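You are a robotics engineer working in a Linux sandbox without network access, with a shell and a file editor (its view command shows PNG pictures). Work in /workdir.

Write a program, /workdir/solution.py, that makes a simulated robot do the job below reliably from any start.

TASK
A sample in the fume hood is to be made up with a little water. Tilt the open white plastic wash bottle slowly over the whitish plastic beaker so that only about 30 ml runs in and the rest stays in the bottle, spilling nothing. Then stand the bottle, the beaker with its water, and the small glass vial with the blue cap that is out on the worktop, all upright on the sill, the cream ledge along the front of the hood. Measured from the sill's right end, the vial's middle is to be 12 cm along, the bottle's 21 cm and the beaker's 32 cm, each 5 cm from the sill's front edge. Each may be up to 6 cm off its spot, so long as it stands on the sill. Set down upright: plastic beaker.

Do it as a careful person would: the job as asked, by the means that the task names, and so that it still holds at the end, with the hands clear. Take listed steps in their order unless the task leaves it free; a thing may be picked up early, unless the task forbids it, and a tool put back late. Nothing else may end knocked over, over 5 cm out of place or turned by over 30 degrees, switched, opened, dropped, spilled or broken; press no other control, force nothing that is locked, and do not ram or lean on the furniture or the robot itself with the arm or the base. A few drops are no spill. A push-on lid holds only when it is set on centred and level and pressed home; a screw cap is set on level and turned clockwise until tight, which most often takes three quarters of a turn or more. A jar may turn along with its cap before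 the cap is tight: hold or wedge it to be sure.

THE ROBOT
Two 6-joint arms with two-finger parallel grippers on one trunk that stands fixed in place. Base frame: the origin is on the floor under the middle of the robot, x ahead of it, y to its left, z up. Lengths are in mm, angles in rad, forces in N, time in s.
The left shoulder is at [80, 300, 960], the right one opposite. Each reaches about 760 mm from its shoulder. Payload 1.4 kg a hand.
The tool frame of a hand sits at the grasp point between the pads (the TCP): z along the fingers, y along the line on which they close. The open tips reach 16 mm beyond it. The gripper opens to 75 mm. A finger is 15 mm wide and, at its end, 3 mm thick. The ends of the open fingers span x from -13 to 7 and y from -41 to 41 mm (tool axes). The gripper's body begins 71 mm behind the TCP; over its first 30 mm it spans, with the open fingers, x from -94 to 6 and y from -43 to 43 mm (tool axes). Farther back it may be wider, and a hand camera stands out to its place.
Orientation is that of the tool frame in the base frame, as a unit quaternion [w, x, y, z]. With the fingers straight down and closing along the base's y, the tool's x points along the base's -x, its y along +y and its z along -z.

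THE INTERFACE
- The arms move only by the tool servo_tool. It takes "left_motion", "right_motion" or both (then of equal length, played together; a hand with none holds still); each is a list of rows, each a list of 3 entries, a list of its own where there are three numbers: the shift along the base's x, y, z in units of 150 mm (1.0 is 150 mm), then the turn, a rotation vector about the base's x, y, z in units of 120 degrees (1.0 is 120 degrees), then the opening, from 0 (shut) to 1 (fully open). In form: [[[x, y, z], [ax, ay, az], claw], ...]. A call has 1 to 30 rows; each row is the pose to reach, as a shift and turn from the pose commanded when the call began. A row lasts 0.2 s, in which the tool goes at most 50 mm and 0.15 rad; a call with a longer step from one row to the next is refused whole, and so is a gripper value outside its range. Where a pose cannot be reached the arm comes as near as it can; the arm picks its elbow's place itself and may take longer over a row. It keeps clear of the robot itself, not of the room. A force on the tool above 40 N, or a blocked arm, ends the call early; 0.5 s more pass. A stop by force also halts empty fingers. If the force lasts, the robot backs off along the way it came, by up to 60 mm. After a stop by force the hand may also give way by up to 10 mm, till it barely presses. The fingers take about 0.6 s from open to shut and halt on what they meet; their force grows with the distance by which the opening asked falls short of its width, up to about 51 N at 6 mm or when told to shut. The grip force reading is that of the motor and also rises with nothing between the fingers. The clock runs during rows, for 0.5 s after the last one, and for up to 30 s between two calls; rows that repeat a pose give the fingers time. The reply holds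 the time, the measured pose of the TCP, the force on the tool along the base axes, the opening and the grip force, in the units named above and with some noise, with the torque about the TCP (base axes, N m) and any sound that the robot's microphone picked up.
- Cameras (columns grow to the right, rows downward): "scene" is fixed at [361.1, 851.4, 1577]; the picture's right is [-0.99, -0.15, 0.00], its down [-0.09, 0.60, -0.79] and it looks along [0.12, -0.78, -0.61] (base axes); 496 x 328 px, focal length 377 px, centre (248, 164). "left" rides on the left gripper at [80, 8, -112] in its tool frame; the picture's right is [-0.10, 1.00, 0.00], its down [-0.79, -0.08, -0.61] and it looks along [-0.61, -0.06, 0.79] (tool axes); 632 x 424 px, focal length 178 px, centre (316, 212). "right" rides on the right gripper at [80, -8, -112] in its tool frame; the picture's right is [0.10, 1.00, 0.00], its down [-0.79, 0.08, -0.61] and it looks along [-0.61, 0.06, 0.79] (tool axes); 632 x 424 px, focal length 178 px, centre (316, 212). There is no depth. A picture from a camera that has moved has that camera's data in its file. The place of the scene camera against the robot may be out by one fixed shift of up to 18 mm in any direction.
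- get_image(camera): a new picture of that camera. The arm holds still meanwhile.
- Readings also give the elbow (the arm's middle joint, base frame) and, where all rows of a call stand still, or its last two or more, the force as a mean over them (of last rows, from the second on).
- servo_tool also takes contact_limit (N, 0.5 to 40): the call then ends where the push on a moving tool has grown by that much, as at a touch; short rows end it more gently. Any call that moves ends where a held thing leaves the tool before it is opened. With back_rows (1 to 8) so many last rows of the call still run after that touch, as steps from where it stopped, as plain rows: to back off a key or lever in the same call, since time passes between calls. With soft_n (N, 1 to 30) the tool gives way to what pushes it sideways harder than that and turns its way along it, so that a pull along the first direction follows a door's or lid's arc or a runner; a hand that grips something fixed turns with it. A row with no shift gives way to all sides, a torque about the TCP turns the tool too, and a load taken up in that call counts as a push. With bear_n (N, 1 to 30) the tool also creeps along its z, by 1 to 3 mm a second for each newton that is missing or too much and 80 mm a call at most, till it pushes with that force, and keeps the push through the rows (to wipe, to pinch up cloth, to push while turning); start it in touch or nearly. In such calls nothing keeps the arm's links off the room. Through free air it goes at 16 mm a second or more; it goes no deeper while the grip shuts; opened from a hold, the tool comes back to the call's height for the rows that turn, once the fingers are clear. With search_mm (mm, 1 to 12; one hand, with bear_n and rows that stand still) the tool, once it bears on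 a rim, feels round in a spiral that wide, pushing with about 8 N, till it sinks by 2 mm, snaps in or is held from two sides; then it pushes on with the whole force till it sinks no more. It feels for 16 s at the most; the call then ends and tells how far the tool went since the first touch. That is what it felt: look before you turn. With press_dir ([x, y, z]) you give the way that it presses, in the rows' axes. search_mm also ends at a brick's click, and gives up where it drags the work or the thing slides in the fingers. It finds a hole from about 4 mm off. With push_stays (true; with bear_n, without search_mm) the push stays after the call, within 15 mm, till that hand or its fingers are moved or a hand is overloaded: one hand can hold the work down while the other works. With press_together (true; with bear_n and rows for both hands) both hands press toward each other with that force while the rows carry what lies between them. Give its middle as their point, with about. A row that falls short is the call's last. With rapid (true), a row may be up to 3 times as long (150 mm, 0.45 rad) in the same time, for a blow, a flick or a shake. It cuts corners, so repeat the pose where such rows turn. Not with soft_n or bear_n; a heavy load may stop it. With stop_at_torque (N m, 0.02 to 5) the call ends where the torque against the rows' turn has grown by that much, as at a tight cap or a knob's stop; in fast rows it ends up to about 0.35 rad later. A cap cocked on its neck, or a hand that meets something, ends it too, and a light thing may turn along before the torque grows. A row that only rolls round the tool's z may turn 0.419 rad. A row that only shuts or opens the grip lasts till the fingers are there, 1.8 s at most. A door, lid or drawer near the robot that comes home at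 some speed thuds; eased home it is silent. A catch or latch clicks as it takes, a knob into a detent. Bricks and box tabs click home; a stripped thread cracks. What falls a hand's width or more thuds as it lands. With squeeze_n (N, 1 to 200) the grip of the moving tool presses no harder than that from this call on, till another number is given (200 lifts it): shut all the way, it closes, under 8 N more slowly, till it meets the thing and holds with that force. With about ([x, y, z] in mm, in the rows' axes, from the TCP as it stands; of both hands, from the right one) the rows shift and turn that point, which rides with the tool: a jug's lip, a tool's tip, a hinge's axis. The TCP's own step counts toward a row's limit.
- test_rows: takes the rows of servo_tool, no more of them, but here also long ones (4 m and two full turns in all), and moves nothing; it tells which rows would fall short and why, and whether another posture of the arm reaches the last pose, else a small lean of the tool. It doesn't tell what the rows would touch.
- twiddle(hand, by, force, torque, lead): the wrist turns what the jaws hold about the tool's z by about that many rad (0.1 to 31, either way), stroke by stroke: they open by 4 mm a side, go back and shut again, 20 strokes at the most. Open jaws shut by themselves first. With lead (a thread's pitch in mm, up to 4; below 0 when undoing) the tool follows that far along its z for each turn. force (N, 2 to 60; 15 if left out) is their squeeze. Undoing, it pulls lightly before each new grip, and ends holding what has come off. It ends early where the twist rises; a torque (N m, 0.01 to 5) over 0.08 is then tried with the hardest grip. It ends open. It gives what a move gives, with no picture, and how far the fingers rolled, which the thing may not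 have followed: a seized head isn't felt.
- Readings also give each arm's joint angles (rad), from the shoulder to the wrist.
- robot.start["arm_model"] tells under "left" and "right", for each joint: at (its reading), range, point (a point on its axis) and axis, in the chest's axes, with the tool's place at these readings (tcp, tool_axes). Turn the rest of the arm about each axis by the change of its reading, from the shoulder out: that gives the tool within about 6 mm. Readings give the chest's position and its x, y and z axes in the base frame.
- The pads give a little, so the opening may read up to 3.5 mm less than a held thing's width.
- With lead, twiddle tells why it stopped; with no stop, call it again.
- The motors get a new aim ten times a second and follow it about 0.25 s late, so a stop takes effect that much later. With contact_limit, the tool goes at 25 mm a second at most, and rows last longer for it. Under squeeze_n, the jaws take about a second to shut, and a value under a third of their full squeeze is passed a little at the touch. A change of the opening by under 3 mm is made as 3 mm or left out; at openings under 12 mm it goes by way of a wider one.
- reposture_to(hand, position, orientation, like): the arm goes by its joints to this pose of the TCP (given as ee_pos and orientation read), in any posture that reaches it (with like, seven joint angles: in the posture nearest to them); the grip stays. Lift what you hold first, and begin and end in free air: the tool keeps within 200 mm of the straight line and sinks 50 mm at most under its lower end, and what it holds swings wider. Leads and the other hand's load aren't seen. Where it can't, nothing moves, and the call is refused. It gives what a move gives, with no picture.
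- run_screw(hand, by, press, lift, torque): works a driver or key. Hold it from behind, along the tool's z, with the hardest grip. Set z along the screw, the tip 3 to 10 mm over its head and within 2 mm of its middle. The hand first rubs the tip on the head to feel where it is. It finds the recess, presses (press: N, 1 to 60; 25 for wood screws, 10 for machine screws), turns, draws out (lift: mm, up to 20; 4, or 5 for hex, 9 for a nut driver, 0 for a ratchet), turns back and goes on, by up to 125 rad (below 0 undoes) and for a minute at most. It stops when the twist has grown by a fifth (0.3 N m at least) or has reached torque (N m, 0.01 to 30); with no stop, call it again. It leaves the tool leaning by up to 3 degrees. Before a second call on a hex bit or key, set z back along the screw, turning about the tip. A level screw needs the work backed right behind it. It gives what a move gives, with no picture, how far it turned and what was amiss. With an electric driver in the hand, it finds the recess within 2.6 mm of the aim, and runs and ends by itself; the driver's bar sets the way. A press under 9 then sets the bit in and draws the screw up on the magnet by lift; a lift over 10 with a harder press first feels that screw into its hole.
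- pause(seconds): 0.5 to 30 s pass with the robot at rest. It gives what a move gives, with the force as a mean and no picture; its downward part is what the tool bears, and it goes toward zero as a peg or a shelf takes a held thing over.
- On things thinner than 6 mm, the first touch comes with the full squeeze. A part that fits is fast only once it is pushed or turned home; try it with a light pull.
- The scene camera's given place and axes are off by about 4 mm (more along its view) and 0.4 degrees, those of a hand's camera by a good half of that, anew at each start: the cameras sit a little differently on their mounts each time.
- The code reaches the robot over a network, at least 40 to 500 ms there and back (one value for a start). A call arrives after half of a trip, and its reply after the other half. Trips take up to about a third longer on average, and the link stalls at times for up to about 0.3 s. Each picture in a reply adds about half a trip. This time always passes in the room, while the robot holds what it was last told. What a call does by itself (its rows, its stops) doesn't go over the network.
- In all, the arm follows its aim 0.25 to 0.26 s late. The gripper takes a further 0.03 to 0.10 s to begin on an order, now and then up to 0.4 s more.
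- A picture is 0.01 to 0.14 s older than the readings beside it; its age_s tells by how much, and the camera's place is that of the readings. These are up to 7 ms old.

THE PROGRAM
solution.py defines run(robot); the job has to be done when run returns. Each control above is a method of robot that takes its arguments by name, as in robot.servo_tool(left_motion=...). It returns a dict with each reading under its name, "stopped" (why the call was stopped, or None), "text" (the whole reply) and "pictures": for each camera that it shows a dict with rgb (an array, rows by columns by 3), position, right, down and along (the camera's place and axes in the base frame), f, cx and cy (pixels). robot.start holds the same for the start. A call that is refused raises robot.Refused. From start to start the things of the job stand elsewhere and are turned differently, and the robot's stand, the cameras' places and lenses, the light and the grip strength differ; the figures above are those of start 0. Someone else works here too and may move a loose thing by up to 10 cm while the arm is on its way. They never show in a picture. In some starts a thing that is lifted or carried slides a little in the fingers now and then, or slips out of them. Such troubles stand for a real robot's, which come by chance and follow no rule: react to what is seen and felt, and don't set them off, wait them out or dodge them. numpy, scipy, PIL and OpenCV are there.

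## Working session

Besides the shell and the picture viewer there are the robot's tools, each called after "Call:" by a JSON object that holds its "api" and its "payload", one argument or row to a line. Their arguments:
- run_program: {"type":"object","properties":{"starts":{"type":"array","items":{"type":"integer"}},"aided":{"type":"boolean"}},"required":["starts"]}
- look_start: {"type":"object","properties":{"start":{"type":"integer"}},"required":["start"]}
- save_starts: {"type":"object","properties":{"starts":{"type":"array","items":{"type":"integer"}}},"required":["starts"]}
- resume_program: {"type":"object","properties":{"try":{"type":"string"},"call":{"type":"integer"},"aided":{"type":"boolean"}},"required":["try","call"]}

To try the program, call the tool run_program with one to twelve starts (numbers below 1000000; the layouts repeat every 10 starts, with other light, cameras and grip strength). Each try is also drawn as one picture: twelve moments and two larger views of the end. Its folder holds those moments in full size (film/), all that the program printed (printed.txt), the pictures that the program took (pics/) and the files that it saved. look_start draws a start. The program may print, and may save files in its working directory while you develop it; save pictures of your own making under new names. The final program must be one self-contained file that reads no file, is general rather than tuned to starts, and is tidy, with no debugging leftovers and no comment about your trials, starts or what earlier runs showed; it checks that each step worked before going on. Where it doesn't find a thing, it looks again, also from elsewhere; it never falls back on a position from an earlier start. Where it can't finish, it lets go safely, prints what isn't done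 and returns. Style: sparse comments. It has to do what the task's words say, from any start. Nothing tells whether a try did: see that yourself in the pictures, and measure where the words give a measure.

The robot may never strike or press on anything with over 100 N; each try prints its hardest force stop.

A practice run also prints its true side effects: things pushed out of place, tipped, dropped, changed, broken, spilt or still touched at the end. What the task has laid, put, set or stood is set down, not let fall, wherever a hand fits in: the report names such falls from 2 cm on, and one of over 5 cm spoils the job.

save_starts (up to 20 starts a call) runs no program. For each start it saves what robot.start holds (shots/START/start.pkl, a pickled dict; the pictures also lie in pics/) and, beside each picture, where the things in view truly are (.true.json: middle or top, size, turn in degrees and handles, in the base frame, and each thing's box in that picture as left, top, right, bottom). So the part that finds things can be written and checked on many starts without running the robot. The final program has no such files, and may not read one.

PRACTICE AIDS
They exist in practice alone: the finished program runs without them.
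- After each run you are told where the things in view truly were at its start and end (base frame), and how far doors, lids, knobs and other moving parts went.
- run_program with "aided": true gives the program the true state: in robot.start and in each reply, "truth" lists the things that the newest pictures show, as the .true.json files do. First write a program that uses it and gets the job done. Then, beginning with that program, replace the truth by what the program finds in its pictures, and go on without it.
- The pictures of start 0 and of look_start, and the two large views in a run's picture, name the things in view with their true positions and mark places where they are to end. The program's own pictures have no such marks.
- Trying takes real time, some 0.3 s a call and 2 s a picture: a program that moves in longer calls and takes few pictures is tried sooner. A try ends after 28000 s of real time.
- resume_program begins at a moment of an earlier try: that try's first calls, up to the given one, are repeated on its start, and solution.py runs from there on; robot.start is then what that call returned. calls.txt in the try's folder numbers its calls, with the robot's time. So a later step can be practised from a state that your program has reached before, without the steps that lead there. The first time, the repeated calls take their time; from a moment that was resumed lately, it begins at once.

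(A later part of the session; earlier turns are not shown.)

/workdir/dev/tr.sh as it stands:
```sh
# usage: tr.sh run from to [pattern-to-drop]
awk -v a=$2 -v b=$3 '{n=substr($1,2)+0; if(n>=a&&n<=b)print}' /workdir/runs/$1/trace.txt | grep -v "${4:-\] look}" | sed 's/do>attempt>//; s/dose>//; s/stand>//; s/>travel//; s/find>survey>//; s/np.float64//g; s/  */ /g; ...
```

Call:
{"api": "run_program", "payload": {
  "starts": [2019,2129,2234,2347,2450,2561,2672,2783,2895,2906,3018,3139]
}}

```text
start 2019: the program ran to its end; ended at 282 s after 131 calls; force stops 0; side effects: none; picture: runs/015_start2019/film.png
truly, at the start (base frame, mm): wash bottle middle [598.0, -154.0, 960.0], turned -90.0 degrees; plastic beaker middle [587.0, 36.0, 946.0], turned -90.0 degrees; hood sill top [514.0, 150.0, 918.0], turned -90.0 degrees; sample vial middle [670.0, -140.0, 936.0], turned -90.0 degrees; pink sill note middle [498.0, 371.0, 917.0], turned -90.0 degrees; steel cannula middle [506.0, 425.0, 923.0], turned -83.0 degrees; mantle socket switch middle [441.0, -310.0, 959.0], turned to 2.7 degrees (shut -8.0, open 8.0); mantle plug middle [439.0, -343.0, 944.0], turned -90.0 degrees; stirrer knob middle [581.0, 448.0, 919.0], turned to 120.0 degrees (shut 0.0, open 240.0); desiccator tube middle [552.0, -213.0, 848.0]; water feed hose middle [635.0, 186.0, 997.0]; blue retort stand middle [678.0, 215.0, 1166.0], turned -90.0 degrees; mantle cord middle [517.0, -18.0, 850.0]; heating mantle middle [695.0, 397.0, 976.0], turned -90.0 degrees; nitrogen knob middle [415.0, -328.0, 1177.0], turned to 0.0 degrees (shut 0.0, open 180.0); three-neck flask middle [695.0, 397.0, 1011.0], turned -90.0 degrees
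truly, at the end (base frame, mm): wash bottle middle [506.0, -66.0, 981.0], turned -86.0 degrees; plastic beaker middle [515.0, 30.0, 965.0], turned -122.0 degrees; hood sill top [514.0, 150.0, 918.0], turned -90.0 degrees; sample vial middle [505.0, -143.0, 958.0], turned -74.0 degrees; blue cap middle [505.0, -143.0, 991.0], turned -74.0 degrees; nitrogen knob middle [415.0, -328.0, 1177.0], turned to 0.0 degrees (shut 0.0, open 180.0); mantle socket switch middle [441.0, -310.0, 959.0], turned to 6.7 degrees (shut -8.0, open 8.0); pink sill note middle [498.0, 371.0, 917.0], turned -90.0 degrees; steel cannula middle [506.0, 425.0, 923.0], turned -83.0 degrees; mantle plug middle [439.0, -343.0, 944.0], turned -90.0 degrees; water feed hose middle [635.0, 186.0, 997.0]; mantle cord middle [517.0, -18.0, 850.0]; desiccator tube middle [552.0, -213.0, 848.0]; blue retort stand middle [678.0, 215.0, 1166.0], turned -90.0 degrees; red marker middle [647.0, -45.0, 903.0], turned -92.0 degrees; stirrer knob middle [581.0, 448.0, 919.0], turned to 120.0 degrees (shut 0.0, open 240.0)
truly, parts that move: mantle socket switch turns from -8 (shut) to 8 (open) degrees: 2.7 at the start, -10.3 to 9.2 on the way, 6.7 at the end; stirrer knob turns from 0 (shut) to 240 (open) degrees: 120 at the start, 120 to 120 on the way, 120 at the end; nitrogen knob turns from 0 (shut) to 180 (open) degrees: 0 at the start, 0 to 0 on the way, 0 at the end; desiccator stopcock turns from 0 (shut) to 90 (open) degrees: 0 at the start, 0 to 0 on the way, 0 at the end; side clamp screw turns from 0 (shut) to 180 (open) degrees: 0 at the start, 0 to 0 on the way, 0 at the end; mantle plus key slides from 0 (shut) to 2 (open) mm: -0 at the start, -0 to -0 on the way, -0 at the end; side clamp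 slides from -143 (shut) to 352 (open) mm: -0 at the start, -0 to -0 on the way, -0 at the end; mantle minus key slides from 0 (shut) to 2 (open) mm: -0 at the start, -0 to -0 on the way, -0 at the end
v 89.0 (4, 4.6) t 98.8 v 57.1 (4, 26.1) Done, with about 32 ml in the beaker.

start 2129: the program ran to its end; ended at 340 s after 161 calls; force stops 0; side effects: none; picture: runs/015_start2129/film.png
truly, at the start (base frame, mm): wash bottle middle [598.0, -154.0, 960.0], turned -90.0 degrees; plastic beaker middle [587.0, 36.0, 946.0], turned -90.0 degrees; hood sill top [514.0, 150.0, 918.0], turned -90.0 degrees; sample vial middle [670.0, -140.0, 936.0], turned -90.0 degrees; pink sill note middle [498.0, 371.0, 917.0], turned -90.0 degrees; steel cannula middle [506.0, 425.0, 923.0], turned -83.0 degrees; mantle socket switch middle [441.0, -310.0, 959.0], turned to 0.3 degrees (shut -8.0, open 8.0); mantle plug middle [439.0, -343.0, 944.0], turned -90.0 degrees; stirrer knob middle [581.0, 448.0, 919.0], turned to 120.0 degrees (shut 0.0, open 240.0); desiccator tube middle [552.0, -213.0, 848.0]; water feed hose middle [635.0, 186.0, 997.0]; blue retort stand middle [678.0, 215.0, 1166.0], turned -90.0 degrees; mantle cord middle [517.0, -18.0, 850.0]; heating mantle middle [695.0, 397.0, 976.0], turned -90.0 degrees; nitrogen knob middle [415.0, -328.0, 1177.0], turned to 0.0 degrees (shut 0.0, open 180.0); three-neck flask middle [695.0, 397.0, 1011.0], turned -90.0 degrees
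truly, at the end (base frame, mm): wash bottle middle [502.0, -67.0, 981.0], turned -82.0 degrees; plastic beaker middle [514.0, 25.0, 965.0], turned -122.0 degrees; hood sill top [514.0, 150.0, 918.0], turned -90.0 degrees; sample vial middle [506.0, -142.0, 958.0], turned -86.0 degrees; blue cap middle [506.0, -142.0, 991.0], turned -86.0 degrees; nitrogen knob middle [415.0, -328.0, 1177.0], turned to 0.0 degrees (shut 0.0, open 180.0); mantle socket switch middle [441.0, -310.0, 959.0], turned to 1.8 degrees (shut -8.0, open 8.0); pink sill note middle [498.0, 371.0, 917.0], turned -90.0 degrees; steel cannula middle [506.0, 425.0, 923.0], turned -83.0 degrees; mantle plug middle [439.0, -343.0, 944.0], turned -90.0 degrees; water feed hose middle [635.0, 186.0, 997.0]; mantle cord middle [517.0, -18.0, 850.0]; desiccator tube middle [552.0, -213.0, 848.0]; blue retort stand middle [678.0, 215.0, 1166.0], turned -90.0 degrees; stirrer knob middle [581.0, 448.0, 919.0], turned to 120.0 degrees (shut 0.0, open 240.0); red marker middle [647.0, -45.0, 903.0], turned -92.0 degrees
truly, parts that move: mantle socket switch turns from -8 (shut) to 8 (open) degrees: 0.3 at the start, -12.3 to 17.4 on the way, 1.8 at the end; stirrer knob turns from 0 (shut) to 240 (open) degrees: 120 at the start, 120 to 120 on the way, 120 at the end; nitrogen knob turns from 0 (shut) to 180 (open) degrees: 0 at the start, 0 to 0 on the way, 0 at the end; desiccator stopcock turns from 0 (shut) to 90 (open) degrees: 0 at the start, 0 to 0 on the way, 0 at the end; side clamp screw turns from 0 (shut) to 180 (open) degrees: 0 at the start, 0 to 0 on the way, 0 at the end; mantle plus key slides from 0 (shut) to 2 (open) mm: -0 at the start, -0 to -0 on the way, -0 at the end; mantle minus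 key slides from 0 (shut) to 2 (open) mm: -0 at the start, -0 to -0 on the way, -0 at the end; side clamp slides from -143 (shut) to 352 (open) mm: -0 at the start, -0 to -0 on the way, -0 at the end
v 78.6 (4, 3.6) t 100.0 v 51.6 (4, 32.2) t 100.2 v 46.7 (4, 34.1) Done, with about 32 ml in the beaker.

start 2234: the program ran to its end; ended at 269 s after 139 calls; force stops 0; side effects: none; picture: runs/015_start2234/film.png
truly, at the start (base frame, mm): wash bottle middle [598.0, -154.0, 960.0], turned -90.0 degrees; plastic beaker middle [587.0, 36.0, 946.0], turned -90.0 degrees; hood sill top [514.0, 150.0, 918.0], turned -90.0 degrees; sample vial middle [670.0, -140.0, 936.0], turned -90.0 degrees; pink sill note middle [498.0, 371.0, 917.0], turned -90.0 degrees; steel cannula middle [506.0, 425.0, 923.0], turned -83.0 degrees; mantle socket switch middle [441.0, -310.0, 959.0], turned to -4.6 degrees (shut -8.0, open 8.0); mantle plug middle [439.0, -343.0, 944.0], turned -90.0 degrees; mantle minus key middle [585.0, 352.0, 922.0], slid to -0.0 (shut 0.0, open 2.0); mantle plus key middle [585.0, 352.0, 935.0], slid to -0.0 (shut 0.0, open 2.0); stirrer knob middle [581.0, 448.0, 919.0], turned to 120.0 degrees (shut 0.0, open 240.0); desiccator tube middle [552.0, -213.0, 848.0]; water feed hose middle [635.0, 186.0, 997.0]; blue retort stand middle [678.0, 215.0, 1166.0], turned -90.0 degrees; mantle cord middle [517.0, -18.0, 850.0]; heating mantle middle [695.0, 397.0, 976.0], turned -90.0 degrees
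truly, at the end (base frame, mm): wash bottle middle [505.0, -57.0, 981.0], turned -82.0 degrees; plastic beaker middle [514.0, 28.0, 965.0], turned -119.0 degrees; hood sill top [514.0, 150.0, 918.0], turned -90.0 degrees; sample vial middle [501.0, -146.0, 958.0], turned -90.0 degrees; blue cap middle [501.0, -146.0, 991.0], turned -90.0 degrees; nitrogen knob middle [415.0, -328.0, 1177.0], turned to 0.0 degrees (shut 0.0, open 180.0); mantle socket switch middle [441.0, -310.0, 959.0], turned to -1.3 degrees (shut -8.0, open 8.0); pink sill note middle [498.0, 371.0, 917.0], turned -90.0 degrees; steel cannula middle [506.0, 425.0, 923.0], turned -83.0 degrees; mantle plug middle [439.0, -343.0, 944.0], turned -90.0 degrees; water feed hose middle [635.0, 186.0, 997.0]; mantle cord middle [517.0, -18.0, 850.0]; desiccator tube middle [552.0, -213.0, 848.0]; stirrer knob middle [581.0, 448.0, 919.0], turned to 120.0 degrees (shut 0.0, open 240.0); blue retort stand middle [678.0, 215.0, 1166.0], turned -90.0 degrees; red marker middle [647.0, -45.0, 903.0], turned -92.0 degrees
truly, parts that move: mantle socket switch turns from -8 (shut) to 8 (open) degrees: -4.6 at the start, -12 to 17.4 on the way, -1.3 at the end; mantle minus key slides from 0 (shut) to 2 (open) mm: -0 at the start, -0 to -0 on the way, -0 at the end; mantle plus key slides from 0 (shut) to 2 (open) mm: -0 at the start, -0 to -0 on the way, -0 at the end; stirrer knob turns from 0 (shut) to 240 (open) degrees: 120 at the start, 120 to 120 on the way, 120 at the end; nitrogen knob turns from 0 (shut) to 180 (open) degrees: 0 at the start, 0 to 0 on the way, 0 at the end; desiccator stopcock turns from 0 (shut) to 90 (open) degrees: 0 at the start, 0 to 0 on the way, 0 at the end; side clamp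 screw turns from 0 (shut) to 180 (open) degrees: 0 at the start, 0 to 0 on the way, 0 at the end; side clamp slides from -143 (shut) to 352 (open) mm: -0 at the start, -0 to -0 on the way, -0 at the end
v 67.5 (6, 2.0) t 102.0 v 39.1 (4, 21.2) Done, with about 28 ml in the beaker.

start 2347: the program ran to its end; ended at 271 s after 137 calls; force stops 0; side effects: none; picture: runs/015_start2347/film.png
truly, at the start (base frame, mm): wash bottle middle [598.0, -154.0, 960.0], turned -90.0 degrees; plastic beaker middle [587.0, 36.0, 946.0], turned -90.0 degrees; hood sill top [514.0, 150.0, 918.0], turned -90.0 degrees; sample vial middle [670.0, -140.0, 936.0], turned -90.0 degrees; pink sill note middle [498.0, 371.0, 917.0], turned -90.0 degrees; steel cannula middle [506.0, 425.0, 923.0], turned -83.0 degrees; mantle socket switch middle [441.0, -310.0, 959.0], turned to 3.6 degrees (shut -8.0, open 8.0); mantle plug middle [439.0, -343.0, 944.0], turned -90.0 degrees; mantle minus key middle [585.0, 352.0, 922.0], slid to -0.0 (shut 0.0, open 2.0); mantle plus key middle [585.0, 352.0, 935.0], slid to -0.0 (shut 0.0, open 2.0); stirrer knob middle [581.0, 448.0, 919.0], turned to 120.0 degrees (shut 0.0, open 240.0); desiccator tube middle [552.0, -213.0, 848.0]; water feed hose middle [635.0, 186.0, 997.0]; blue retort stand middle [678.0, 215.0, 1166.0], turned -90.0 degrees; mantle cord middle [517.0, -18.0, 850.0]; nitrogen knob middle [415.0, -328.0, 1177.0], turned to 0.0 degrees (shut 0.0, open 180.0)
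truly, at the end (base frame, mm): wash bottle middle [507.0, -54.0, 981.0], turned -90.0 degrees; plastic beaker middle [516.0, 31.0, 965.0], turned -126.0 degrees; hood sill top [514.0, 150.0, 918.0], turned -90.0 degrees; sample vial middle [508.0, -141.0, 958.0], turned -90.0 degrees; blue cap middle [508.0, -141.0, 991.0], turned -90.0 degrees; nitrogen knob middle [415.0, -328.0, 1177.0], turned to 0.0 degrees (shut 0.0, open 180.0); mantle socket switch middle [441.0, -310.0, 959.0], turned to 6.4 degrees (shut -8.0, open 8.0); pink sill note middle [498.0, 371.0, 917.0], turned -90.0 degrees; steel cannula middle [506.0, 425.0, 923.0], turned -83.0 degrees; mantle plug middle [439.0, -343.0, 944.0], turned -90.0 degrees; water feed hose middle [635.0, 186.0, 997.0]; mantle cord middle [517.0, -18.0, 850.0]; desiccator tube middle [552.0, -213.0, 848.0]; stirrer knob middle [581.0, 448.0, 919.0], turned to 120.0 degrees (shut 0.0, open 240.0); blue retort stand middle [678.0, 215.0, 1166.0], turned -90.0 degrees; red marker middle [647.0, -45.0, 903.0], turned -92.0 degrees
truly, parts that move: mantle socket switch turns from -8 (shut) to 8 (open) degrees: 3.6 at the start, -10.5 to 12.2 on the way, 6.4 at the end; mantle minus key slides from 0 (shut) to 2 (open) mm: -0 at the start, -0 to -0 on the way, -0 at the end; mantle plus key slides from 0 (shut) to 2 (open) mm: -0 at the start, -0 to -0 on the way, -0 at the end; stirrer knob turns from 0 (shut) to 240 (open) degrees: 120 at the start, 120 to 120 on the way, 120 at the end; nitrogen knob turns from 0 (shut) to 180 (open) degrees: 0 at the start, 0 to 0 on the way, 0 at the end; desiccator stopcock turns from 0 (shut) to 90 (open) degrees: 0 at the start, 0 to 0 on the way, 0 at the end; side clamp screw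 turns from 0 (shut) to 180 (open) degrees: 0 at the start, 0 to 0 on the way, 0 at the end; side clamp slides from -143 (shut) to 352 (open) mm: -0 at the start, -0 to -0 on the way, -0 at the end
v 65.4 (4, 2.0) t 102.4 v 35.5 (4, 31.7) Done, with about 30 ml in the beaker.

start 2450: the program ran to its end; ended at 311 s after 135 calls; force stops 0; side effects: none; picture: runs/015_start2450/film.png
truly, at the start (base frame, mm): wash bottle middle [648.0, -154.0, 960.0], turned -90.0 degrees; plastic beaker middle [637.0, 36.0, 946.0], turned -90.0 degrees; hood sill top [564.0, 150.0, 918.0], turned -90.0 degrees; sample vial middle [720.0, -140.0, 936.0], turned -90.0 degrees; pink sill note middle [548.0, 371.0, 917.0], turned -90.0 degrees; steel cannula middle [556.0, 425.0, 923.0], turned -83.0 degrees; mantle plug middle [489.0, -343.0, 944.0], turned -90.0 degrees; mantle socket switch middle [491.0, -310.0, 959.0], turned to 2.7 degrees (shut -8.0, open 8.0); stirrer knob middle [631.0, 448.0, 919.0], turned to 120.0 degrees (shut 0.0, open 240.0); desiccator tube middle [602.0, -213.0, 848.0]; water feed hose middle [685.0, 186.0, 997.0]; nitrogen knob middle [465.0, -328.0, 1177.0], turned to 0.0 degrees (shut 0.0, open 180.0); blue retort stand middle [728.0, 215.0, 1166.0], turned -90.0 degrees; mantle cord middle [567.0, -18.0, 850.0]; heating mantle middle [745.0, 397.0, 976.0], turned -90.0 degrees; three-neck flask middle [745.0, 397.0, 1011.0], turned -90.0 degrees
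truly, at the end (base frame, mm): wash bottle middle [560.0, -59.0, 981.0], turned -91.0 degrees; plastic beaker middle [564.0, 23.0, 965.0], turned -122.0 degrees; hood sill top [564.0, 150.0, 918.0], turned -90.0 degrees; sample vial middle [560.0, -140.0, 958.0], turned -90.0 degrees; blue cap middle [560.0, -140.0, 991.0], turned -90.0 degrees; nitrogen knob middle [465.0, -328.0, 1177.0], turned to 0.0 degrees (shut 0.0, open 180.0); mantle socket switch middle [491.0, -310.0, 959.0], turned to 2.3 degrees (shut -8.0, open 8.0); pink sill note middle [548.0, 371.0, 917.0], turned -90.0 degrees; steel cannula middle [556.0, 425.0, 923.0], turned -83.0 degrees; mantle plug middle [489.0, -343.0, 944.0], turned -90.0 degrees; water feed hose middle [685.0, 186.0, 997.0]; mantle cord middle [567.0, -18.0, 850.0]; desiccator tube middle [602.0, -213.0, 848.0]; blue retort stand middle [728.0, 215.0, 1166.0], turned -90.0 degrees; stirrer knob middle [631.0, 448.0, 919.0], turned to 120.0 degrees (shut 0.0, open 240.0); red marker middle [697.0, -45.0, 903.0], turned -92.0 degrees
truly, parts that move: mantle socket switch turns from -8 (shut) to 8 (open) degrees: 2.7 at the start, -11.8 to 12 on the way, 2.3 at the end; stirrer knob turns from 0 (shut) to 240 (open) degrees: 120 at the start, 120 to 120 on the way, 120 at the end; nitrogen knob turns from 0 (shut) to 180 (open) degrees: 0 at the start, 0 to 0 on the way, 0 at the end; desiccator stopcock turns from 0 (shut) to 90 (open) degrees: 0 at the start, 0 to 0 on the way, 0 at the end; side clamp screw turns from 0 (shut) to 180 (open) degrees: 0 at the start, 0 to 0 on the way, 0 at the end; mantle plus key slides from 0 (shut) to 2 (open) mm: -0 at the start, -0 to -0 on the way, -0 at the end; side clamp slides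 from -143 (shut) to 352 (open) mm: -0 at the start, -0 to -0 on the way, -0 at the end; mantle minus key slides from 0 (shut) to 2 (open) mm: -0 at the start, -0 to -0 on the way, -0 at the end
v 76.2 (4, 2.3) t 101.0 v 48.7 (4, 21.9) Done, with about 28 ml in the beaker.

start 2561: the program ran to its end; ended at 292 s after 135 calls; force stops 0; side effects: none; picture: runs/015_start2561/film.png
truly, at the start (base frame, mm): wash bottle middle [652.0, -135.0, 960.0], turned 86.0 degrees; plastic beaker middle [637.0, 36.0, 946.0], turned -90.0 degrees; hood sill top [564.0, 150.0, 918.0], turned -90.0 degrees; sample vial middle [720.0, -140.0, 936.0], turned -90.0 degrees; pink sill note middle [548.0, 371.0, 917.0], turned -90.0 degrees; steel cannula middle [556.0, 425.0, 923.0], turned -83.0 degrees; mantle plug middle [489.0, -343.0, 944.0], turned -90.0 degrees; mantle socket switch middle [491.0, -310.0, 959.0], turned to -1.3 degrees (shut -8.0, open 8.0); stirrer knob middle [631.0, 448.0, 919.0], turned to 120.0 degrees (shut 0.0, open 240.0); desiccator tube middle [602.0, -213.0, 848.0]; water feed hose middle [685.0, 186.0, 997.0]; nitrogen knob middle [465.0, -328.0, 1177.0], turned to 0.0 degrees (shut 0.0, open 180.0); blue retort stand middle [728.0, 215.0, 1166.0], turned -90.0 degrees; mantle cord middle [567.0, -18.0, 850.0]; heating mantle middle [745.0, 397.0, 976.0], turned -90.0 degrees; three-neck flask middle [745.0, 397.0, 1011.0], turned -90.0 degrees
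truly, at the end (base frame, mm): wash bottle middle [559.0, -47.0, 981.0], turned 89.0 degrees; plastic beaker middle [569.0, 37.0, 965.0], turned -134.0 degrees; hood sill top [564.0, 150.0, 918.0], turned -90.0 degrees; sample vial middle [562.0, -137.0, 958.0], turned -89.0 degrees; blue cap middle [562.0, -137.0, 991.0], turned -89.0 degrees; nitrogen knob middle [465.0, -328.0, 1177.0], turned to 0.0 degrees (shut 0.0, open 180.0); mantle socket switch middle [491.0, -310.0, 959.0], turned to -0.0 degrees (shut -8.0, open 8.0); pink sill note middle [548.0, 371.0, 917.0], turned -90.0 degrees; steel cannula middle [556.0, 425.0, 923.0], turned -83.0 degrees; mantle plug middle [489.0, -343.0, 944.0], turned -90.0 degrees; water feed hose middle [685.0, 186.0, 997.0]; mantle cord middle [567.0, -18.0, 850.0]; desiccator tube middle [602.0, -213.0, 848.0]; blue retort stand middle [728.0, 215.0, 1166.0], turned -90.0 degrees; stirrer knob middle [631.0, 448.0, 919.0], turned to 120.0 degrees (shut 0.0, open 240.0); rubber septum middle [746.0, 362.0, 1066.0], turned -90.0 degrees
truly, parts that move: mantle socket switch turns from -8 (shut) to 8 (open) degrees: -1.3 at the start, -11.6 to 8.4 on the way, -0 at the end; stirrer knob turns from 0 (shut) to 240 (open) degrees: 120 at the start, 120 to 120 on the way, 120 at the end; nitrogen knob turns from 0 (shut) to 180 (open) degrees: 0 at the start, 0 to 0 on the way, 0 at the end; desiccator stopcock turns from 0 (shut) to 90 (open) degrees: 0 at the start, 0 to 0 on the way, 0 at the end; side clamp screw turns from 0 (shut) to 180 (open) degrees: 0 at the start, 0 to 0 on the way, 0 at the end; mantle plus key slides from 0 (shut) to 2 (open) mm: -0 at the start, -0 to -0 on the way, -0 at the end; side clamp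 slides from -143 (shut) to 352 (open) mm: -0 at the start, -0 to -0 on the way, -0 at the end; mantle minus key slides from 0 (shut) to 2 (open) mm: -0 at the start, -0 to -0 on the way, -0 at the end
v 77.8 (4, 3.4) t 100.3 v 47.6 (4, 23.7) Done, with about 30 ml in the beaker.

start 2672: the program ran to its end; ended at 338 s after 163 calls; force stops 0; side effects: none; picture: runs/015_start2672/film.png
truly, at the start (base frame, mm): wash bottle middle [548.0, -104.0, 960.0], turned -90.0 degrees; plastic beaker middle [537.0, 86.0, 946.0], turned -90.0 degrees; hood sill top [464.0, 200.0, 918.0], turned -90.0 degrees; sample vial middle [620.0, -90.0, 936.0], turned -90.0 degrees; pink sill note middle [448.0, 421.0, 917.0], turned -90.0 degrees; steel cannula middle [456.0, 475.0, 923.0], turned -83.0 degrees; mantle plug middle [389.0, -293.0, 944.0], turned -90.0 degrees; mantle socket switch middle [391.0, -260.0, 959.0], turned to 3.2 degrees (shut -8.0, open 8.0); nitrogen knob middle [365.0, -278.0, 1177.0], turned to 0.0 degrees (shut 0.0, open 180.0); water feed hose middle [585.0, 236.0, 997.0]; stirrer knob middle [531.0, 498.0, 919.0], turned to 120.0 degrees (shut 0.0, open 240.0); blue retort stand middle [628.0, 265.0, 1166.0], turned -90.0 degrees; rubber septum middle [646.0, 412.0, 1066.0], turned -90.0 degrees; mantle cord middle [467.0, 32.0, 850.0]; large joint clip middle [637.0, 447.0, 1069.0], turned -90.0 degrees; foil collar middle [645.0, 447.0, 1045.0], turned -90.0 degrees
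truly, at the end (base frame, mm): wash bottle middle [458.0, -8.0, 981.0], turned -86.0 degrees; plastic beaker middle [464.0, 79.0, 965.0], turned -114.0 degrees; hood sill top [464.0, 200.0, 918.0], turned -90.0 degrees; sample vial middle [455.0, -96.0, 958.0], turned -79.0 degrees; blue cap middle [455.0, -96.0, 991.0], turned -79.0 degrees; nitrogen knob middle [365.0, -278.0, 1177.0], turned to 0.0 degrees (shut 0.0, open 180.0); mantle socket switch middle [391.0, -260.0, 959.0], turned to -0.8 degrees (shut -8.0, open 8.0); pink sill note middle [448.0, 421.0, 917.0], turned -90.0 degrees; steel cannula middle [456.0, 475.0, 923.0], turned -83.0 degrees; mantle plug middle [389.0, -293.0, 944.0], turned -90.0 degrees; water feed hose middle [585.0, 236.0, 997.0]; mantle cord middle [467.0, 32.0, 850.0]; desiccator tube middle [502.0, -163.0, 848.0]; blue retort stand middle [628.0, 265.0, 1166.0], turned -90.0 degrees; red marker middle [597.0, 5.0, 903.0], turned -92.0 degrees; stirrer knob middle [531.0, 498.0, 919.0], turned to 120.0 degrees (shut 0.0, open 240.0)
truly, parts that move: mantle socket switch turns from -8 (shut) to 8 (open) degrees: 3.2 at the start, -12.5 to 10.7 on the way, -0.8 at the end; nitrogen knob turns from 0 (shut) to 180 (open) degrees: 0 at the start, 0 to 0 on the way, 0 at the end; stirrer knob turns from 0 (shut) to 240 (open) degrees: 120 at the start, 120 to 120 on the way, 120 at the end; desiccator stopcock turns from 0 (shut) to 90 (open) degrees: 0 at the start, 0 to 0 on the way, 0 at the end; side clamp screw turns from 0 (shut) to 180 (open) degrees: 0 at the start, 0 to 0 on the way, 0 at the end; mantle plus key slides from 0 (shut) to 2 (open) mm: -0 at the start, -0 to -0 on the way, -0 at the end; side clamp slides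 from -143 (shut) to 352 (open) mm: -0 at the start, -0 to -0 on the way, -0 at the end; mantle minus key slides from 0 (shut) to 2 (open) mm: -0 at the start, -0 to -0 on the way, -0 at the end
v 92.5 (4, 2.6) t 97.8 v 66.4 (4, 3.7) t 97.8 v 64.7 (4, 2.8) Done, with about 28 ml in the beaker.

start 2783: the program ran to its end; ended at 316 s after 129 calls; force stops 0; side effects: none; picture: runs/015_start2783/film.png
truly, at the start (base frame, mm): wash bottle middle [548.0, -154.0, 960.0], turned -90.0 degrees; plastic beaker middle [537.0, 36.0, 946.0], turned -90.0 degrees; hood sill top [464.0, 150.0, 918.0], turned -90.0 degrees; sample vial middle [620.0, -140.0, 936.0], turned -90.0 degrees; pink sill note middle [448.0, 371.0, 917.0], turned -90.0 degrees; mantle plug middle [389.0, -343.0, 944.0], turned -90.0 degrees; steel cannula middle [456.0, 425.0, 923.0], turned -83.0 degrees; mantle socket switch middle [391.0, -310.0, 959.0], turned to 2.5 degrees (shut -8.0, open 8.0); nitrogen knob middle [365.0, -328.0, 1177.0], turned to 0.0 degrees (shut 0.0, open 180.0); stirrer knob middle [531.0, 448.0, 919.0], turned to 120.0 degrees (shut 0.0, open 240.0); water feed hose middle [585.0, 186.0, 997.0]; large joint clip middle [637.0, 397.0, 1069.0], turned -90.0 degrees; blue retort stand middle [628.0, 215.0, 1166.0], turned -90.0 degrees; foil collar middle [645.0, 397.0, 1045.0], turned -90.0 degrees; three-neck flask middle [645.0, 397.0, 1011.0], turned -90.0 degrees; small joint clip middle [639.0, 432.0, 1064.0], turned -90.0 degrees
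truly, at the end (base frame, mm): wash bottle middle [453.0, -55.0, 981.0], turned -86.0 degrees; plastic beaker middle [464.0, 29.0, 965.0], turned -122.0 degrees; hood sill top [464.0, 150.0, 918.0], turned -90.0 degrees; sample vial middle [457.0, -141.0, 958.0], turned -86.0 degrees; blue cap middle [457.0, -141.0, 991.0], turned -86.0 degrees; nitrogen knob middle [365.0, -328.0, 1177.0], turned to 0.0 degrees (shut 0.0, open 180.0); mantle socket switch middle [391.0, -310.0, 959.0], turned to 1.4 degrees (shut -8.0, open 8.0); pink sill note middle [448.0, 371.0, 917.0], turned -90.0 degrees; steel cannula middle [456.0, 425.0, 923.0], turned -83.0 degrees; mantle plug middle [389.0, -343.0, 944.0], turned -90.0 degrees; water feed hose middle [585.0, 186.0, 997.0]; mantle cord middle [467.0, -18.0, 850.0]; desiccator tube middle [502.0, -213.0, 848.0]; stirrer knob middle [531.0, 448.0, 919.0], turned to 120.0 degrees (shut 0.0, open 240.0); blue retort stand middle [628.0, 215.0, 1166.0], turned -90.0 degrees; red marker middle [597.0, -45.0, 903.0], turned -92.0 degrees
truly, parts that move: mantle socket switch turns from -8 (shut) to 8 (open) degrees: 2.5 at the start, -10.7 to 10.3 on the way, 1.4 at the end; nitrogen knob turns from 0 (shut) to 180 (open) degrees: 0 at the start, 0 to 0 on the way, 0 at the end; stirrer knob turns from 0 (shut) to 240 (open) degrees: 120 at the start, 120 to 120 on the way, 120 at the end; hood light switch turns from -8 (shut) to 8 (open) degrees: 8 at the start, 8 to 8 on the way, 8 at the end; mantle plus key slides from 0 (shut) to 2 (open) mm: -0 at the start, -0 to -0 on the way, -0 at the end; desiccator stopcock turns from 0 (shut) to 90 (open) degrees: 0 at the start, 0 to 0 on the way, 0 at the end; side clamp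 screw turns from 0 (shut) to 180 (open) degrees: 0 at the start, 0 to 0 on the way, 0 at the end; side clamp slides from -143 (shut) to 352 (open) mm: -0 at the start, -0 to -0 on the way, -0 at the end
v 67.9 (4, 2.6) t 102.7 v 34.0 (4, 29.9) Done, with about 34 ml in the beaker.

start 2895: the program ran to its end; ended at 254 s after 129 calls; force stops 0; side effects: none; picture: runs/015_start2895/film.png
truly, at the start (base frame, mm): wash bottle middle [548.0, -104.0, 960.0], turned -90.0 degrees; plastic beaker middle [537.0, 86.0, 946.0], turned -90.0 degrees; hood sill top [464.0, 200.0, 918.0], turned -90.0 degrees; sample vial middle [620.0, -90.0, 936.0], turned -90.0 degrees; pink sill note middle [448.0, 421.0, 917.0], turned -90.0 degrees; steel cannula middle [456.0, 475.0, 923.0], turned -83.0 degrees; mantle plug middle [389.0, -293.0, 944.0], turned -90.0 degrees; mantle socket switch middle [391.0, -260.0, 959.0], turned to -1.0 degrees (shut -8.0, open 8.0); nitrogen knob middle [365.0, -278.0, 1177.0], turned to 0.0 degrees (shut 0.0, open 180.0); water feed hose middle [585.0, 236.0, 997.0]; stirrer knob middle [531.0, 498.0, 919.0], turned to 120.0 degrees (shut 0.0, open 240.0); blue retort stand middle [628.0, 265.0, 1166.0], turned -90.0 degrees; mantle cord middle [467.0, 32.0, 850.0]; rubber septum middle [646.0, 412.0, 1066.0], turned -90.0 degrees; large joint clip middle [637.0, 447.0, 1069.0], turned -90.0 degrees; foil collar middle [645.0, 447.0, 1045.0], turned -90.0 degrees
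truly, at the end (base frame, mm): wash bottle middle [456.0, -8.0, 981.0], turned -89.0 degrees; plastic beaker middle [465.0, 77.0, 965.0], turned -114.0 degrees; hood sill top [464.0, 200.0, 918.0], turned -90.0 degrees; sample vial middle [455.0, -93.0, 958.0], turned -85.0 degrees; blue cap middle [455.0, -93.0, 991.0], turned -85.0 degrees; nitrogen knob middle [365.0, -278.0, 1177.0], turned to 0.0 degrees (shut 0.0, open 180.0); mantle socket switch middle [391.0, -260.0, 959.0], turned to 2.6 degrees (shut -8.0, open 8.0); pink sill note middle [448.0, 421.0, 917.0], turned -90.0 degrees; steel cannula middle [456.0, 475.0, 923.0], turned -83.0 degrees; mantle plug middle [389.0, -293.0, 944.0], turned -90.0 degrees; water feed hose middle [585.0, 236.0, 997.0]; mantle cord middle [467.0, 32.0, 850.0]; desiccator tube middle [502.0, -163.0, 848.0]; blue retort stand middle [628.0, 265.0, 1166.0], turned -90.0 degrees; stirrer knob middle [531.0, 498.0, 919.0], turned to 120.0 degrees (shut 0.0, open 240.0); red marker middle [597.0, 5.0, 903.0], turned -92.0 degrees
truly, parts that move: mantle socket switch turns from -8 (shut) to 8 (open) degrees: -1 at the start, -9.6 to 13.2 on the way, 2.6 at the end; nitrogen knob turns from 0 (shut) to 180 (open) degrees: 0 at the start, 0 to 0 on the way, 0 at the end; stirrer knob turns from 0 (shut) to 240 (open) degrees: 120 at the start, 120 to 120 on the way, 120 at the end; hood light switch turns from -8 (shut) to 8 (open) degrees: 8 at the start, 8 to 8 on the way, 8 at the end; hood fan switch turns from -8 (shut) to 8 (open) degrees: 8 at the start, 8 to 8 on the way, 8 at the end; mantle plus key slides from 0 (shut) to 2 (open) mm: -0 at the start, -0 to -0 on the way, -0 at the end; desiccator stopcock turns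 from 0 (shut) to 90 (open) degrees: 0 at the start, 0 to 0 on the way, 0 at the end; side clamp screw turns from 0 (shut) to 180 (open) degrees: 0 at the start, 0 to 0 on the way, 0 at the end
v 81.5 (4, 4.3) t 99.7 v 52.1 (4, 9.6) Done, with about 29 ml in the beaker.

start 2906: the program ran to its end; ended at 379 s after 195 calls; force stops 0; side effects: back beaker is still touched; picture: runs/015_start2906/film.png
truly, at the start (base frame, mm): wash bottle middle [548.0, -154.0, 960.0], turned -90.0 degrees; plastic beaker middle [537.0, 36.0, 946.0], turned -90.0 degrees; hood sill top [464.0, 150.0, 918.0], turned -90.0 degrees; sample vial middle [620.0, -140.0, 936.0], turned -90.0 degrees; pink sill note middle [448.0, 371.0, 917.0], turned -90.0 degrees; steel cannula middle [456.0, 425.0, 923.0], turned -83.0 degrees; nitrogen knob middle [365.0, -328.0, 1177.0], turned to 0.0 degrees (shut 0.0, open 180.0); water feed hose middle [585.0, 186.0, 997.0]; blue retort stand middle [628.0, 215.0, 1166.0], turned -90.0 degrees; foil collar middle [645.0, 397.0, 1045.0], turned -90.0 degrees; small joint clip middle [639.0, 432.0, 1064.0], turned -90.0 degrees; heating mantle middle [645.0, 397.0, 976.0], turned -90.0 degrees; rubber vacuum hose middle [571.0, 501.0, 1183.0]; side clamp jaw middle [674.0, 298.0, 1072.0], slid to -0.0 (shut -5.0, open 9.0); temperature probe middle [649.0, 442.0, 1099.0], turned -90.0 degrees; side clamp middle [677.0, 224.0, 1072.0], slid to -0.0 (shut -143.0, open 352.0)
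truly, at the end (base frame, mm): wash bottle middle [460.0, -53.0, 981.0], turned -90.0 degrees; plastic beaker middle [552.0, 36.0, 949.0], turned -99.0 degrees; hood sill top [464.0, 150.0, 918.0], turned -90.0 degrees; sample vial middle [453.0, -142.0, 958.0], turned -86.0 degrees; red cooling bath middle [662.0, 43.0, 947.0], turned -90.0 degrees; red marker middle [597.0, -45.0, 903.0], turned -92.0 degrees; water pump middle [657.0, 61.0, 946.0], turned -90.0 degrees; blue cap middle [453.0, -142.0, 991.0], turned -86.0 degrees; water feed hose middle [585.0, 186.0, 997.0]; mantle cord middle [467.0, -18.0, 850.0]; white stirring rod middle [648.0, -59.0, 900.0], turned -93.0 degrees; side clamp screw middle [680.0, 159.0, 1072.0], turned to 0.0 degrees (shut 0.0, open 180.0); nitrogen knob middle [365.0, -328.0, 1177.0], turned to 0.0 degrees (shut 0.0, open 180.0); mantle socket switch middle [391.0, -310.0, 959.0], turned to -0.7 degrees (shut -8.0, open 8.0); blue retort stand middle [628.0, 215.0, 1166.0], turned -90.0 degrees; spout cap middle [681.0, -154.0, 910.0], turned 31.0 degrees
truly, parts that move: nitrogen knob turns from 0 (shut) to 180 (open) degrees: 0 at the start, 0 to 0 on the way, 0 at the end; side clamp jaw slides from -5 (shut) to 9 (open) mm: -0 at the start, -0 to -0 on the way, -0 at the end; side clamp slides from -143 (shut) to 352 (open) mm: -0 at the start, -0 to -0 on the way, -0 at the end; mantle socket switch turns from -8 (shut) to 8 (open) degrees: 8.6 at the start, -8.8 to 11 on the way, -0.7 at the end; stirrer knob turns from 0 (shut) to 240 (open) degrees: 120 at the start, 120 to 120 on the way, 120 at the end; mantle plus key slides from 0 (shut) to 2 (open) mm: -0 at the start, -0 to -0 on the way, -0 at the end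; desiccator stopcock turns from 0 (shut) to 90 (open) degrees: 0 at the start, 0 to 0 on the way, 0 at the end; side clamp screw turns from 0 (shut) to 180 (open) degrees: 0 at the start, 0 to 0 on the way, 0 at the end
v 87.9 (4, 3.1) t 98.4 v 60.4 (4, 18.7) stand: the beaker isn't seen in the hand
stand: the beaker isn't seen in the hand
stand: the beaker isn't seen in the hand
stand: the beaker isn't seen in the hand
stand: the beaker isn't seen in the hand
put_down: the beaker isn't seen in the hand
put_down: the beaker isn't seen in the hand
put_down: the beaker isn't seen in the hand
stand: the beaker isn't seen in the hand
stand: the beaker isn't seen in the hand
stand: the beaker isn't seen in the hand
stand: the beaker isn't seen in the hand
stand: the beaker isn't seen in the hand
put_down: the beaker isn't seen in the hand
put_down: the beaker isn't seen in the hand
put_down: the beaker isn't seen in the hand
Not done: the beaker doesn't stand on its spot

start 3018: the program ran to its end; ended at 281 s after 129 calls; force stops 0; side effects: none; picture: runs/015_start3018/film.png
truly, at the start (base frame, mm): wash bottle middle [548.0, -154.0, 960.0], turned -90.0 degrees; plastic beaker middle [537.0, 36.0, 946.0], turned -90.0 degrees; hood sill top [464.0, 150.0, 918.0], turned -90.0 degrees; sample vial middle [620.0, -140.0, 936.0], turned -90.0 degrees; pink sill note middle [448.0, 371.0, 917.0], turned -90.0 degrees; mantle plug middle [389.0, -343.0, 944.0], turned -90.0 degrees; steel cannula middle [456.0, 425.0, 923.0], turned -83.0 degrees; nitrogen knob middle [365.0, -328.0, 1177.0], turned to 0.0 degrees (shut 0.0, open 180.0); stirrer knob middle [531.0, 448.0, 919.0], turned to 120.0 degrees (shut 0.0, open 240.0);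 water feed hose middle [585.0, 186.0, 997.0]; rubber septum middle [646.0, 362.0, 1066.0], turned -90.0 degrees; blue retort stand middle [628.0, 215.0, 1166.0], turned -90.0 degrees; foil collar middle [645.0, 397.0, 1045.0], turned -90.0 degrees; small joint clip middle [639.0, 432.0, 1064.0], turned -90.0 degrees; heating mantle middle [645.0, 397.0, 976.0], turned -90.0 degrees; rubber vacuum hose middle [571.0, 501.0, 1183.0]
truly, at the end (base frame, mm): wash bottle middle [455.0, -57.0, 981.0], turned -83.0 degrees; plastic beaker middle [467.0, 32.0, 965.0], turned -130.0 degrees; hood sill top [464.0, 150.0, 918.0], turned -90.0 degrees; sample vial middle [458.0, -142.0, 958.0], turned -87.0 degrees; blue cap middle [458.0, -142.0, 991.0], turned -87.0 degrees; nitrogen knob middle [365.0, -328.0, 1177.0], turned to 0.0 degrees (shut 0.0, open 180.0); mantle socket switch middle [391.0, -310.0, 959.0], turned to 0.1 degrees (shut -8.0, open 8.0); pink sill note middle [448.0, 371.0, 917.0], turned -90.0 degrees; steel cannula middle [456.0, 425.0, 923.0], turned -83.0 degrees; mantle plug middle [389.0, -343.0, 944.0], turned -90.0 degrees; water feed hose middle [585.0, 186.0, 997.0]; mantle cord middle [467.0, -18.0, 850.0]; desiccator tube middle [502.0, -213.0, 848.0]; stirrer knob middle [531.0, 448.0, 919.0], turned to 120.0 degrees (shut 0.0, open 240.0); blue retort stand middle [628.0, 215.0, 1166.0], turned -90.0 degrees; red marker middle [597.0, -45.0, 903.0], turned -92.0 degrees
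truly, parts that move: nitrogen knob turns from 0 (shut) to 180 (open) degrees: 0 at the start, 0 to 0 on the way, 0 at the end; stirrer knob turns from 0 (shut) to 240 (open) degrees: 120 at the start, 120 to 120 on the way, 120 at the end; mantle socket switch turns from -8 (shut) to 8 (open) degrees: -0.5 at the start, -9.3 to 10.8 on the way, 0.1 at the end; mantle plus key slides from 0 (shut) to 2 (open) mm: -0 at the start, -0 to -0 on the way, -0 at the end; desiccator stopcock turns from 0 (shut) to 90 (open) degrees: 0 at the start, 0 to 0 on the way, 0 at the end; mantle minus key slides from 0 (shut) to 2 (open) mm: -0 at the start, -0 to -0 on the way, -0 at the end; side clamp screw turns from 0 (shut) to 180 (open) degrees: 0 at the start, 0 to 0 on the way, 0 at the end; side clamp slides from -143 (shut) to 352 (open) mm: -0 at the start, -0 to -0 on the way, -0 at the end
v 70.1 (4, 3.3) t 101.7 v 41.2 (4, 27.1) Done, with about 29 ml in the beaker.

start 3139: the program ran to its end; ended at 254 s after 129 calls; force stops 0; side effects: none; picture: runs/015_start3139/film.png
truly, at the start (base frame, mm): wash bottle middle [598.0, -154.0, 960.0], turned -90.0 degrees; plastic beaker middle [587.0, 36.0, 946.0], turned -90.0 degrees; hood sill top [514.0, 150.0, 918.0], turned -90.0 degrees; sample vial middle [670.0, -140.0, 936.0], turned -90.0 degrees; pink sill note middle [498.0, 371.0, 917.0], turned -90.0 degrees; steel cannula middle [506.0, 425.0, 923.0], turned -83.0 degrees; mantle socket switch middle [441.0, -310.0, 959.0], turned to -1.6 degrees (shut -8.0, open 8.0); mantle plug middle [439.0, -343.0, 944.0], turned -90.0 degrees; stirrer knob middle [581.0, 448.0, 919.0], turned to 120.0 degrees (shut 0.0, open 240.0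); desiccator tube middle [552.0, -213.0, 848.0]; water feed hose middle [635.0, 186.0, 997.0]; blue retort stand middle [678.0, 215.0, 1166.0], turned -90.0 degrees; mantle cord middle [517.0, -18.0, 850.0]; heating mantle middle [695.0, 397.0, 976.0], turned -90.0 degrees; nitrogen knob middle [415.0, -328.0, 1177.0], turned to 0.0 degrees (shut 0.0, open 180.0); three-neck flask middle [695.0, 397.0, 1011.0], turned -90.0 degrees
truly, at the end (base frame, mm): wash bottle middle [505.0, -71.0, 981.0], turned -78.0 degrees; plastic beaker middle [516.0, 26.0, 965.0], turned -122.0 degrees; hood sill top [514.0, 150.0, 918.0], turned -90.0 degrees; sample vial middle [506.0, -147.0, 958.0], turned -87.0 degrees; blue cap middle [506.0, -147.0, 991.0], turned -87.0 degrees; nitrogen knob middle [415.0, -328.0, 1177.0], turned to 0.0 degrees (shut 0.0, open 180.0); mantle socket switch middle [441.0, -310.0, 959.0], turned to 10.4 degrees (shut -8.0, open 8.0); pink sill note middle [498.0, 371.0, 917.0], turned -90.0 degrees; steel cannula middle [506.0, 425.0, 923.0], turned -83.0 degrees; mantle plug middle [439.0, -343.0, 944.0], turned -90.0 degrees; water feed hose middle [635.0, 186.0, 997.0]; mantle cord middle [517.0, -18.0, 850.0]; desiccator tube middle [552.0, -213.0, 848.0]; blue retort stand middle [678.0, 215.0, 1166.0], turned -90.0 degrees; stirrer knob middle [581.0, 448.0, 919.0], turned to 120.0 degrees (shut 0.0, open 240.0); red marker middle [647.0, -45.0, 903.0], turned -92.0 degrees
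truly, parts that move: mantle socket switch turns from -8 (shut) to 8 (open) degrees: -1.6 at the start, -9.6 to 10.4 on the way, 10.4 at the end; stirrer knob turns from 0 (shut) to 240 (open) degrees: 120 at the start, 120 to 120 on the way, 120 at the end; nitrogen knob turns from 0 (shut) to 180 (open) degrees: 0 at the start, 0 to 0 on the way, 0 at the end; desiccator stopcock turns from 0 (shut) to 90 (open) degrees: 0 at the start, 0 to 0 on the way, 0 at the end; side clamp screw turns from 0 (shut) to 180 (open) degrees: 0 at the start, 0 to 0 on the way, 0 at the end; mantle plus key slides from 0 (shut) to 2 (open) mm: -0 at the start, -0 to -0 on the way, -0 at the end; mantle minus key slides from 0 (shut) to 2 (open) mm: -0 at the start, -0 to -0 on the way, -0 at the end; side clamp slides from -143 (shut) to 352 (open) mm: -0 at the start, -0 to -0 on the way, -0 at the end
v 63.5 (4, 2.3) t 103.3 v 36.3 (4, 23.9) Done, with about 27 ml in the beaker.
```

```bash
cd /workdir; n=$(grep TROUBLE runs/015_start2906/trace.txt | head -1 | sed 's/\[\([0-9]*\).*/\1/'); sh dev/tr.sh 015_start2906 $((n-20)) $((n+9)) xxxx | cut -c1-165 | grep -v "all vial"
```

```text
[76 170s] move right park 9 to [-5. 130. 172.] miss [0.5 0.6 -0. ] [0.3 -0. 0.2] bias [1 4 -7 3 2 0] w 75.0
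[77 171s] move left survey>park 3 to [-60. 490. 150.] miss [2.7 -0.1 0.3] [0.1 -0.1 -0. ] bias [0 -5 2 -1 -2 -3] w 75.0
[78 171s] look 26 left pick>survey n 4 tcp [-57.6 489.3 150.4] jump [-0.3 -0.6 0.1] [-0. 0. -0.1]
[78 171s] all beaker [137.9 280.5 -20.8] tilt 9.1 score 0.82 tool [-133.1 -67.2 260.9] pitch 56.6 roll 6.3
[78 171s] all bottle [62.1 194.4 -3.6] tilt 0.1 score 0.59 tool [-146. -186.4 227.1] pitch 50.0 roll 0.1
[79 178s] move left pick 16 to [51.2 309. 86.5] miss [-1.1 1.5 1.1] [0.3 -0.1 -0.5] bias [1 0 -2 -1 3 3] w 75.0
[80 178s] look 27 left pick n 2 tcp [54.2 324.2 84.4] jump [4.1 13.7 -3.3] [1.4 0.7 0. ]
[80 178s] near beaker [133.1 286.7 -13.9] tilt 5.8 score 0.80 tool [-6.8 -14.4 93.2] pitch 31.8 roll -1.0
[81 181s] move left pick 5 to [79.5 304.5 78. ] miss [-0.4 -0.1 -0.1] [0.2 0.1 0.2] bias [0 -1 1 -5 0 2] w 75.0
[82 181s] look 28 left pick n 2 tcp [78.3 305. 77.7] jump [-0.8 0.6 -0.2] [0.1 0.1 -0. ]
[82 181s] near beaker [132.3 285.6 -18.5] tilt 7.4 score 0.84 tool [3.1 0.3 67.8] pitch 32.9 roll 0.5
[83 184s] move left pick 6 to [96. 301.4 63.6] miss [0. -0.5 1.6] [-0.6 -0.3 0. ] bias [1 2 -3 0 2 2] w 75.0
[84 184s] look 29 left pick n 2 tcp [94.9 301.9 65.4] jump [-1.1 1. 0.2] [0.1 0.1 -0. ]
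[84 184s] near beaker [134.7 288. -18.4] tilt 8.1 score 0.63 tool [1.3 2.7 46.1] pitch 36.6 roll -0.5
[85 186s] move left pick 3 to [94.9 304.1 62.6] miss [0.3 0.8 -3.3] [0.2 0.5 0.3] bias [1 -2 -1 -4 1 -1] w 75.0
[86 186s] look 30 left pick n 2 tcp [94.7 305.5 59.7] jump [-0.5 0.5 0.3] [0.1 0. -0. ]
[86 186s] near beaker [133.1 289.4 -16.9] tilt 7.8 score 0.60 tool [-3.9 -0.9 42.1] pitch 35.1 roll 0.2
[87 191s] move left pick 15 to [129.8 297.5 41.6] miss [0. 0.1 3.4] [-0.3 0.1 0. ] bias [1 -2 -1 -4 1 -1] w 75.0
[88 191s] look 31 left pick n 1 tcp [129.8 298. 45.2] jump [-0.1 0.4 0.2] [0. -0. 0.]
[88 191s] near beaker [134.9 287.9 -20.5] tilt 8.2 score 0.65 tool [5.5 -0.6 7.3] pitch 34.6 roll -0.0
[89 194s] grip left 64.6 15.2
[90 196s] move left pick 5 to [131.4 297.2 50.3] miss [-0.2 -0.2 -0.7] [0.2 0.2 -0.1] bias [1 -2 -1 -4 1 -1] w 64.6
[91 199s] move left pick 8 to [131.4 297.2 89.9] miss [1. -0.3 -1.1] [-0.1 -0. -0.1] bias [1 -5 -1 -1 1 -1] w 64.6
[92 199s] look 32 left pick n 1 tcp [132.1 296.9 88.6] jump [-0.2 -0.1 -0.2] [0.1 0. -0.1]
[92 199s] hand beaker [134.7 287.9 20.4] tilt 6.7 score 0.67 tool [8.6 -0.8 6.6] pitch 33.2 roll -1.3
[92 199s] spot beaker [59. 285. 0.]
[93 204s] move left put_down 10 to [59. 286.3 90.8] miss [0.4 0.8 -0.3] [0.1 -0.1 0.1] bias [1 -4 -1 -1 1 0] w 64.2
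[94 204s] look 33 left put_down n 3 tcp [58.4 287.5 91.4] jump [-1.1 0.3 0.9] [0. -0.1 0.1]
[96 208s] TROUBLE the beaker isn't seen in the hand
[96 208s] spot beaker [59. 285. 0.]
[97 210s] move left put_down 3 to [59. 286.3 90.8] miss [0.7 -0. 2.8] [0. -0.2 0.2] bias [1 -4 3 -1 -2 0] w 64.2
[98 210s] look 34 left put_down n 3 tcp [59.4 286.5 94.2] jump [-0.4 0.2 0.6] [-0. -0.1 0. ]
[100 214s] TROUBLE the beaker isn't seen in the hand
[100 214s] spot beaker [59. 285. 0.]
[101 216s] move left put_down 3 to [59. 286.3 90.8] miss [-0.2 0.4 1.2] [-0. -0.2 0.1] bias [1 -1 2 0 -4 0] w 64.2
[102 216s] look 35 left put_down n 3 tcp [58.6 286.8 92.4] jump [-0.2 0.2 0.3] [-0. -0. 0.]
[104 220s] TROUBLE the beaker isn't seen in the hand
[104 220s] spot beaker [59. 285. 0.]
[105 222s] move left put_down 3 to [59. 286.3 90.8] miss [-0.3 -0. 1.6] [-0.2 -0.3 -0.1] bias [1 2 0 0 -3 0] w 64.2
```

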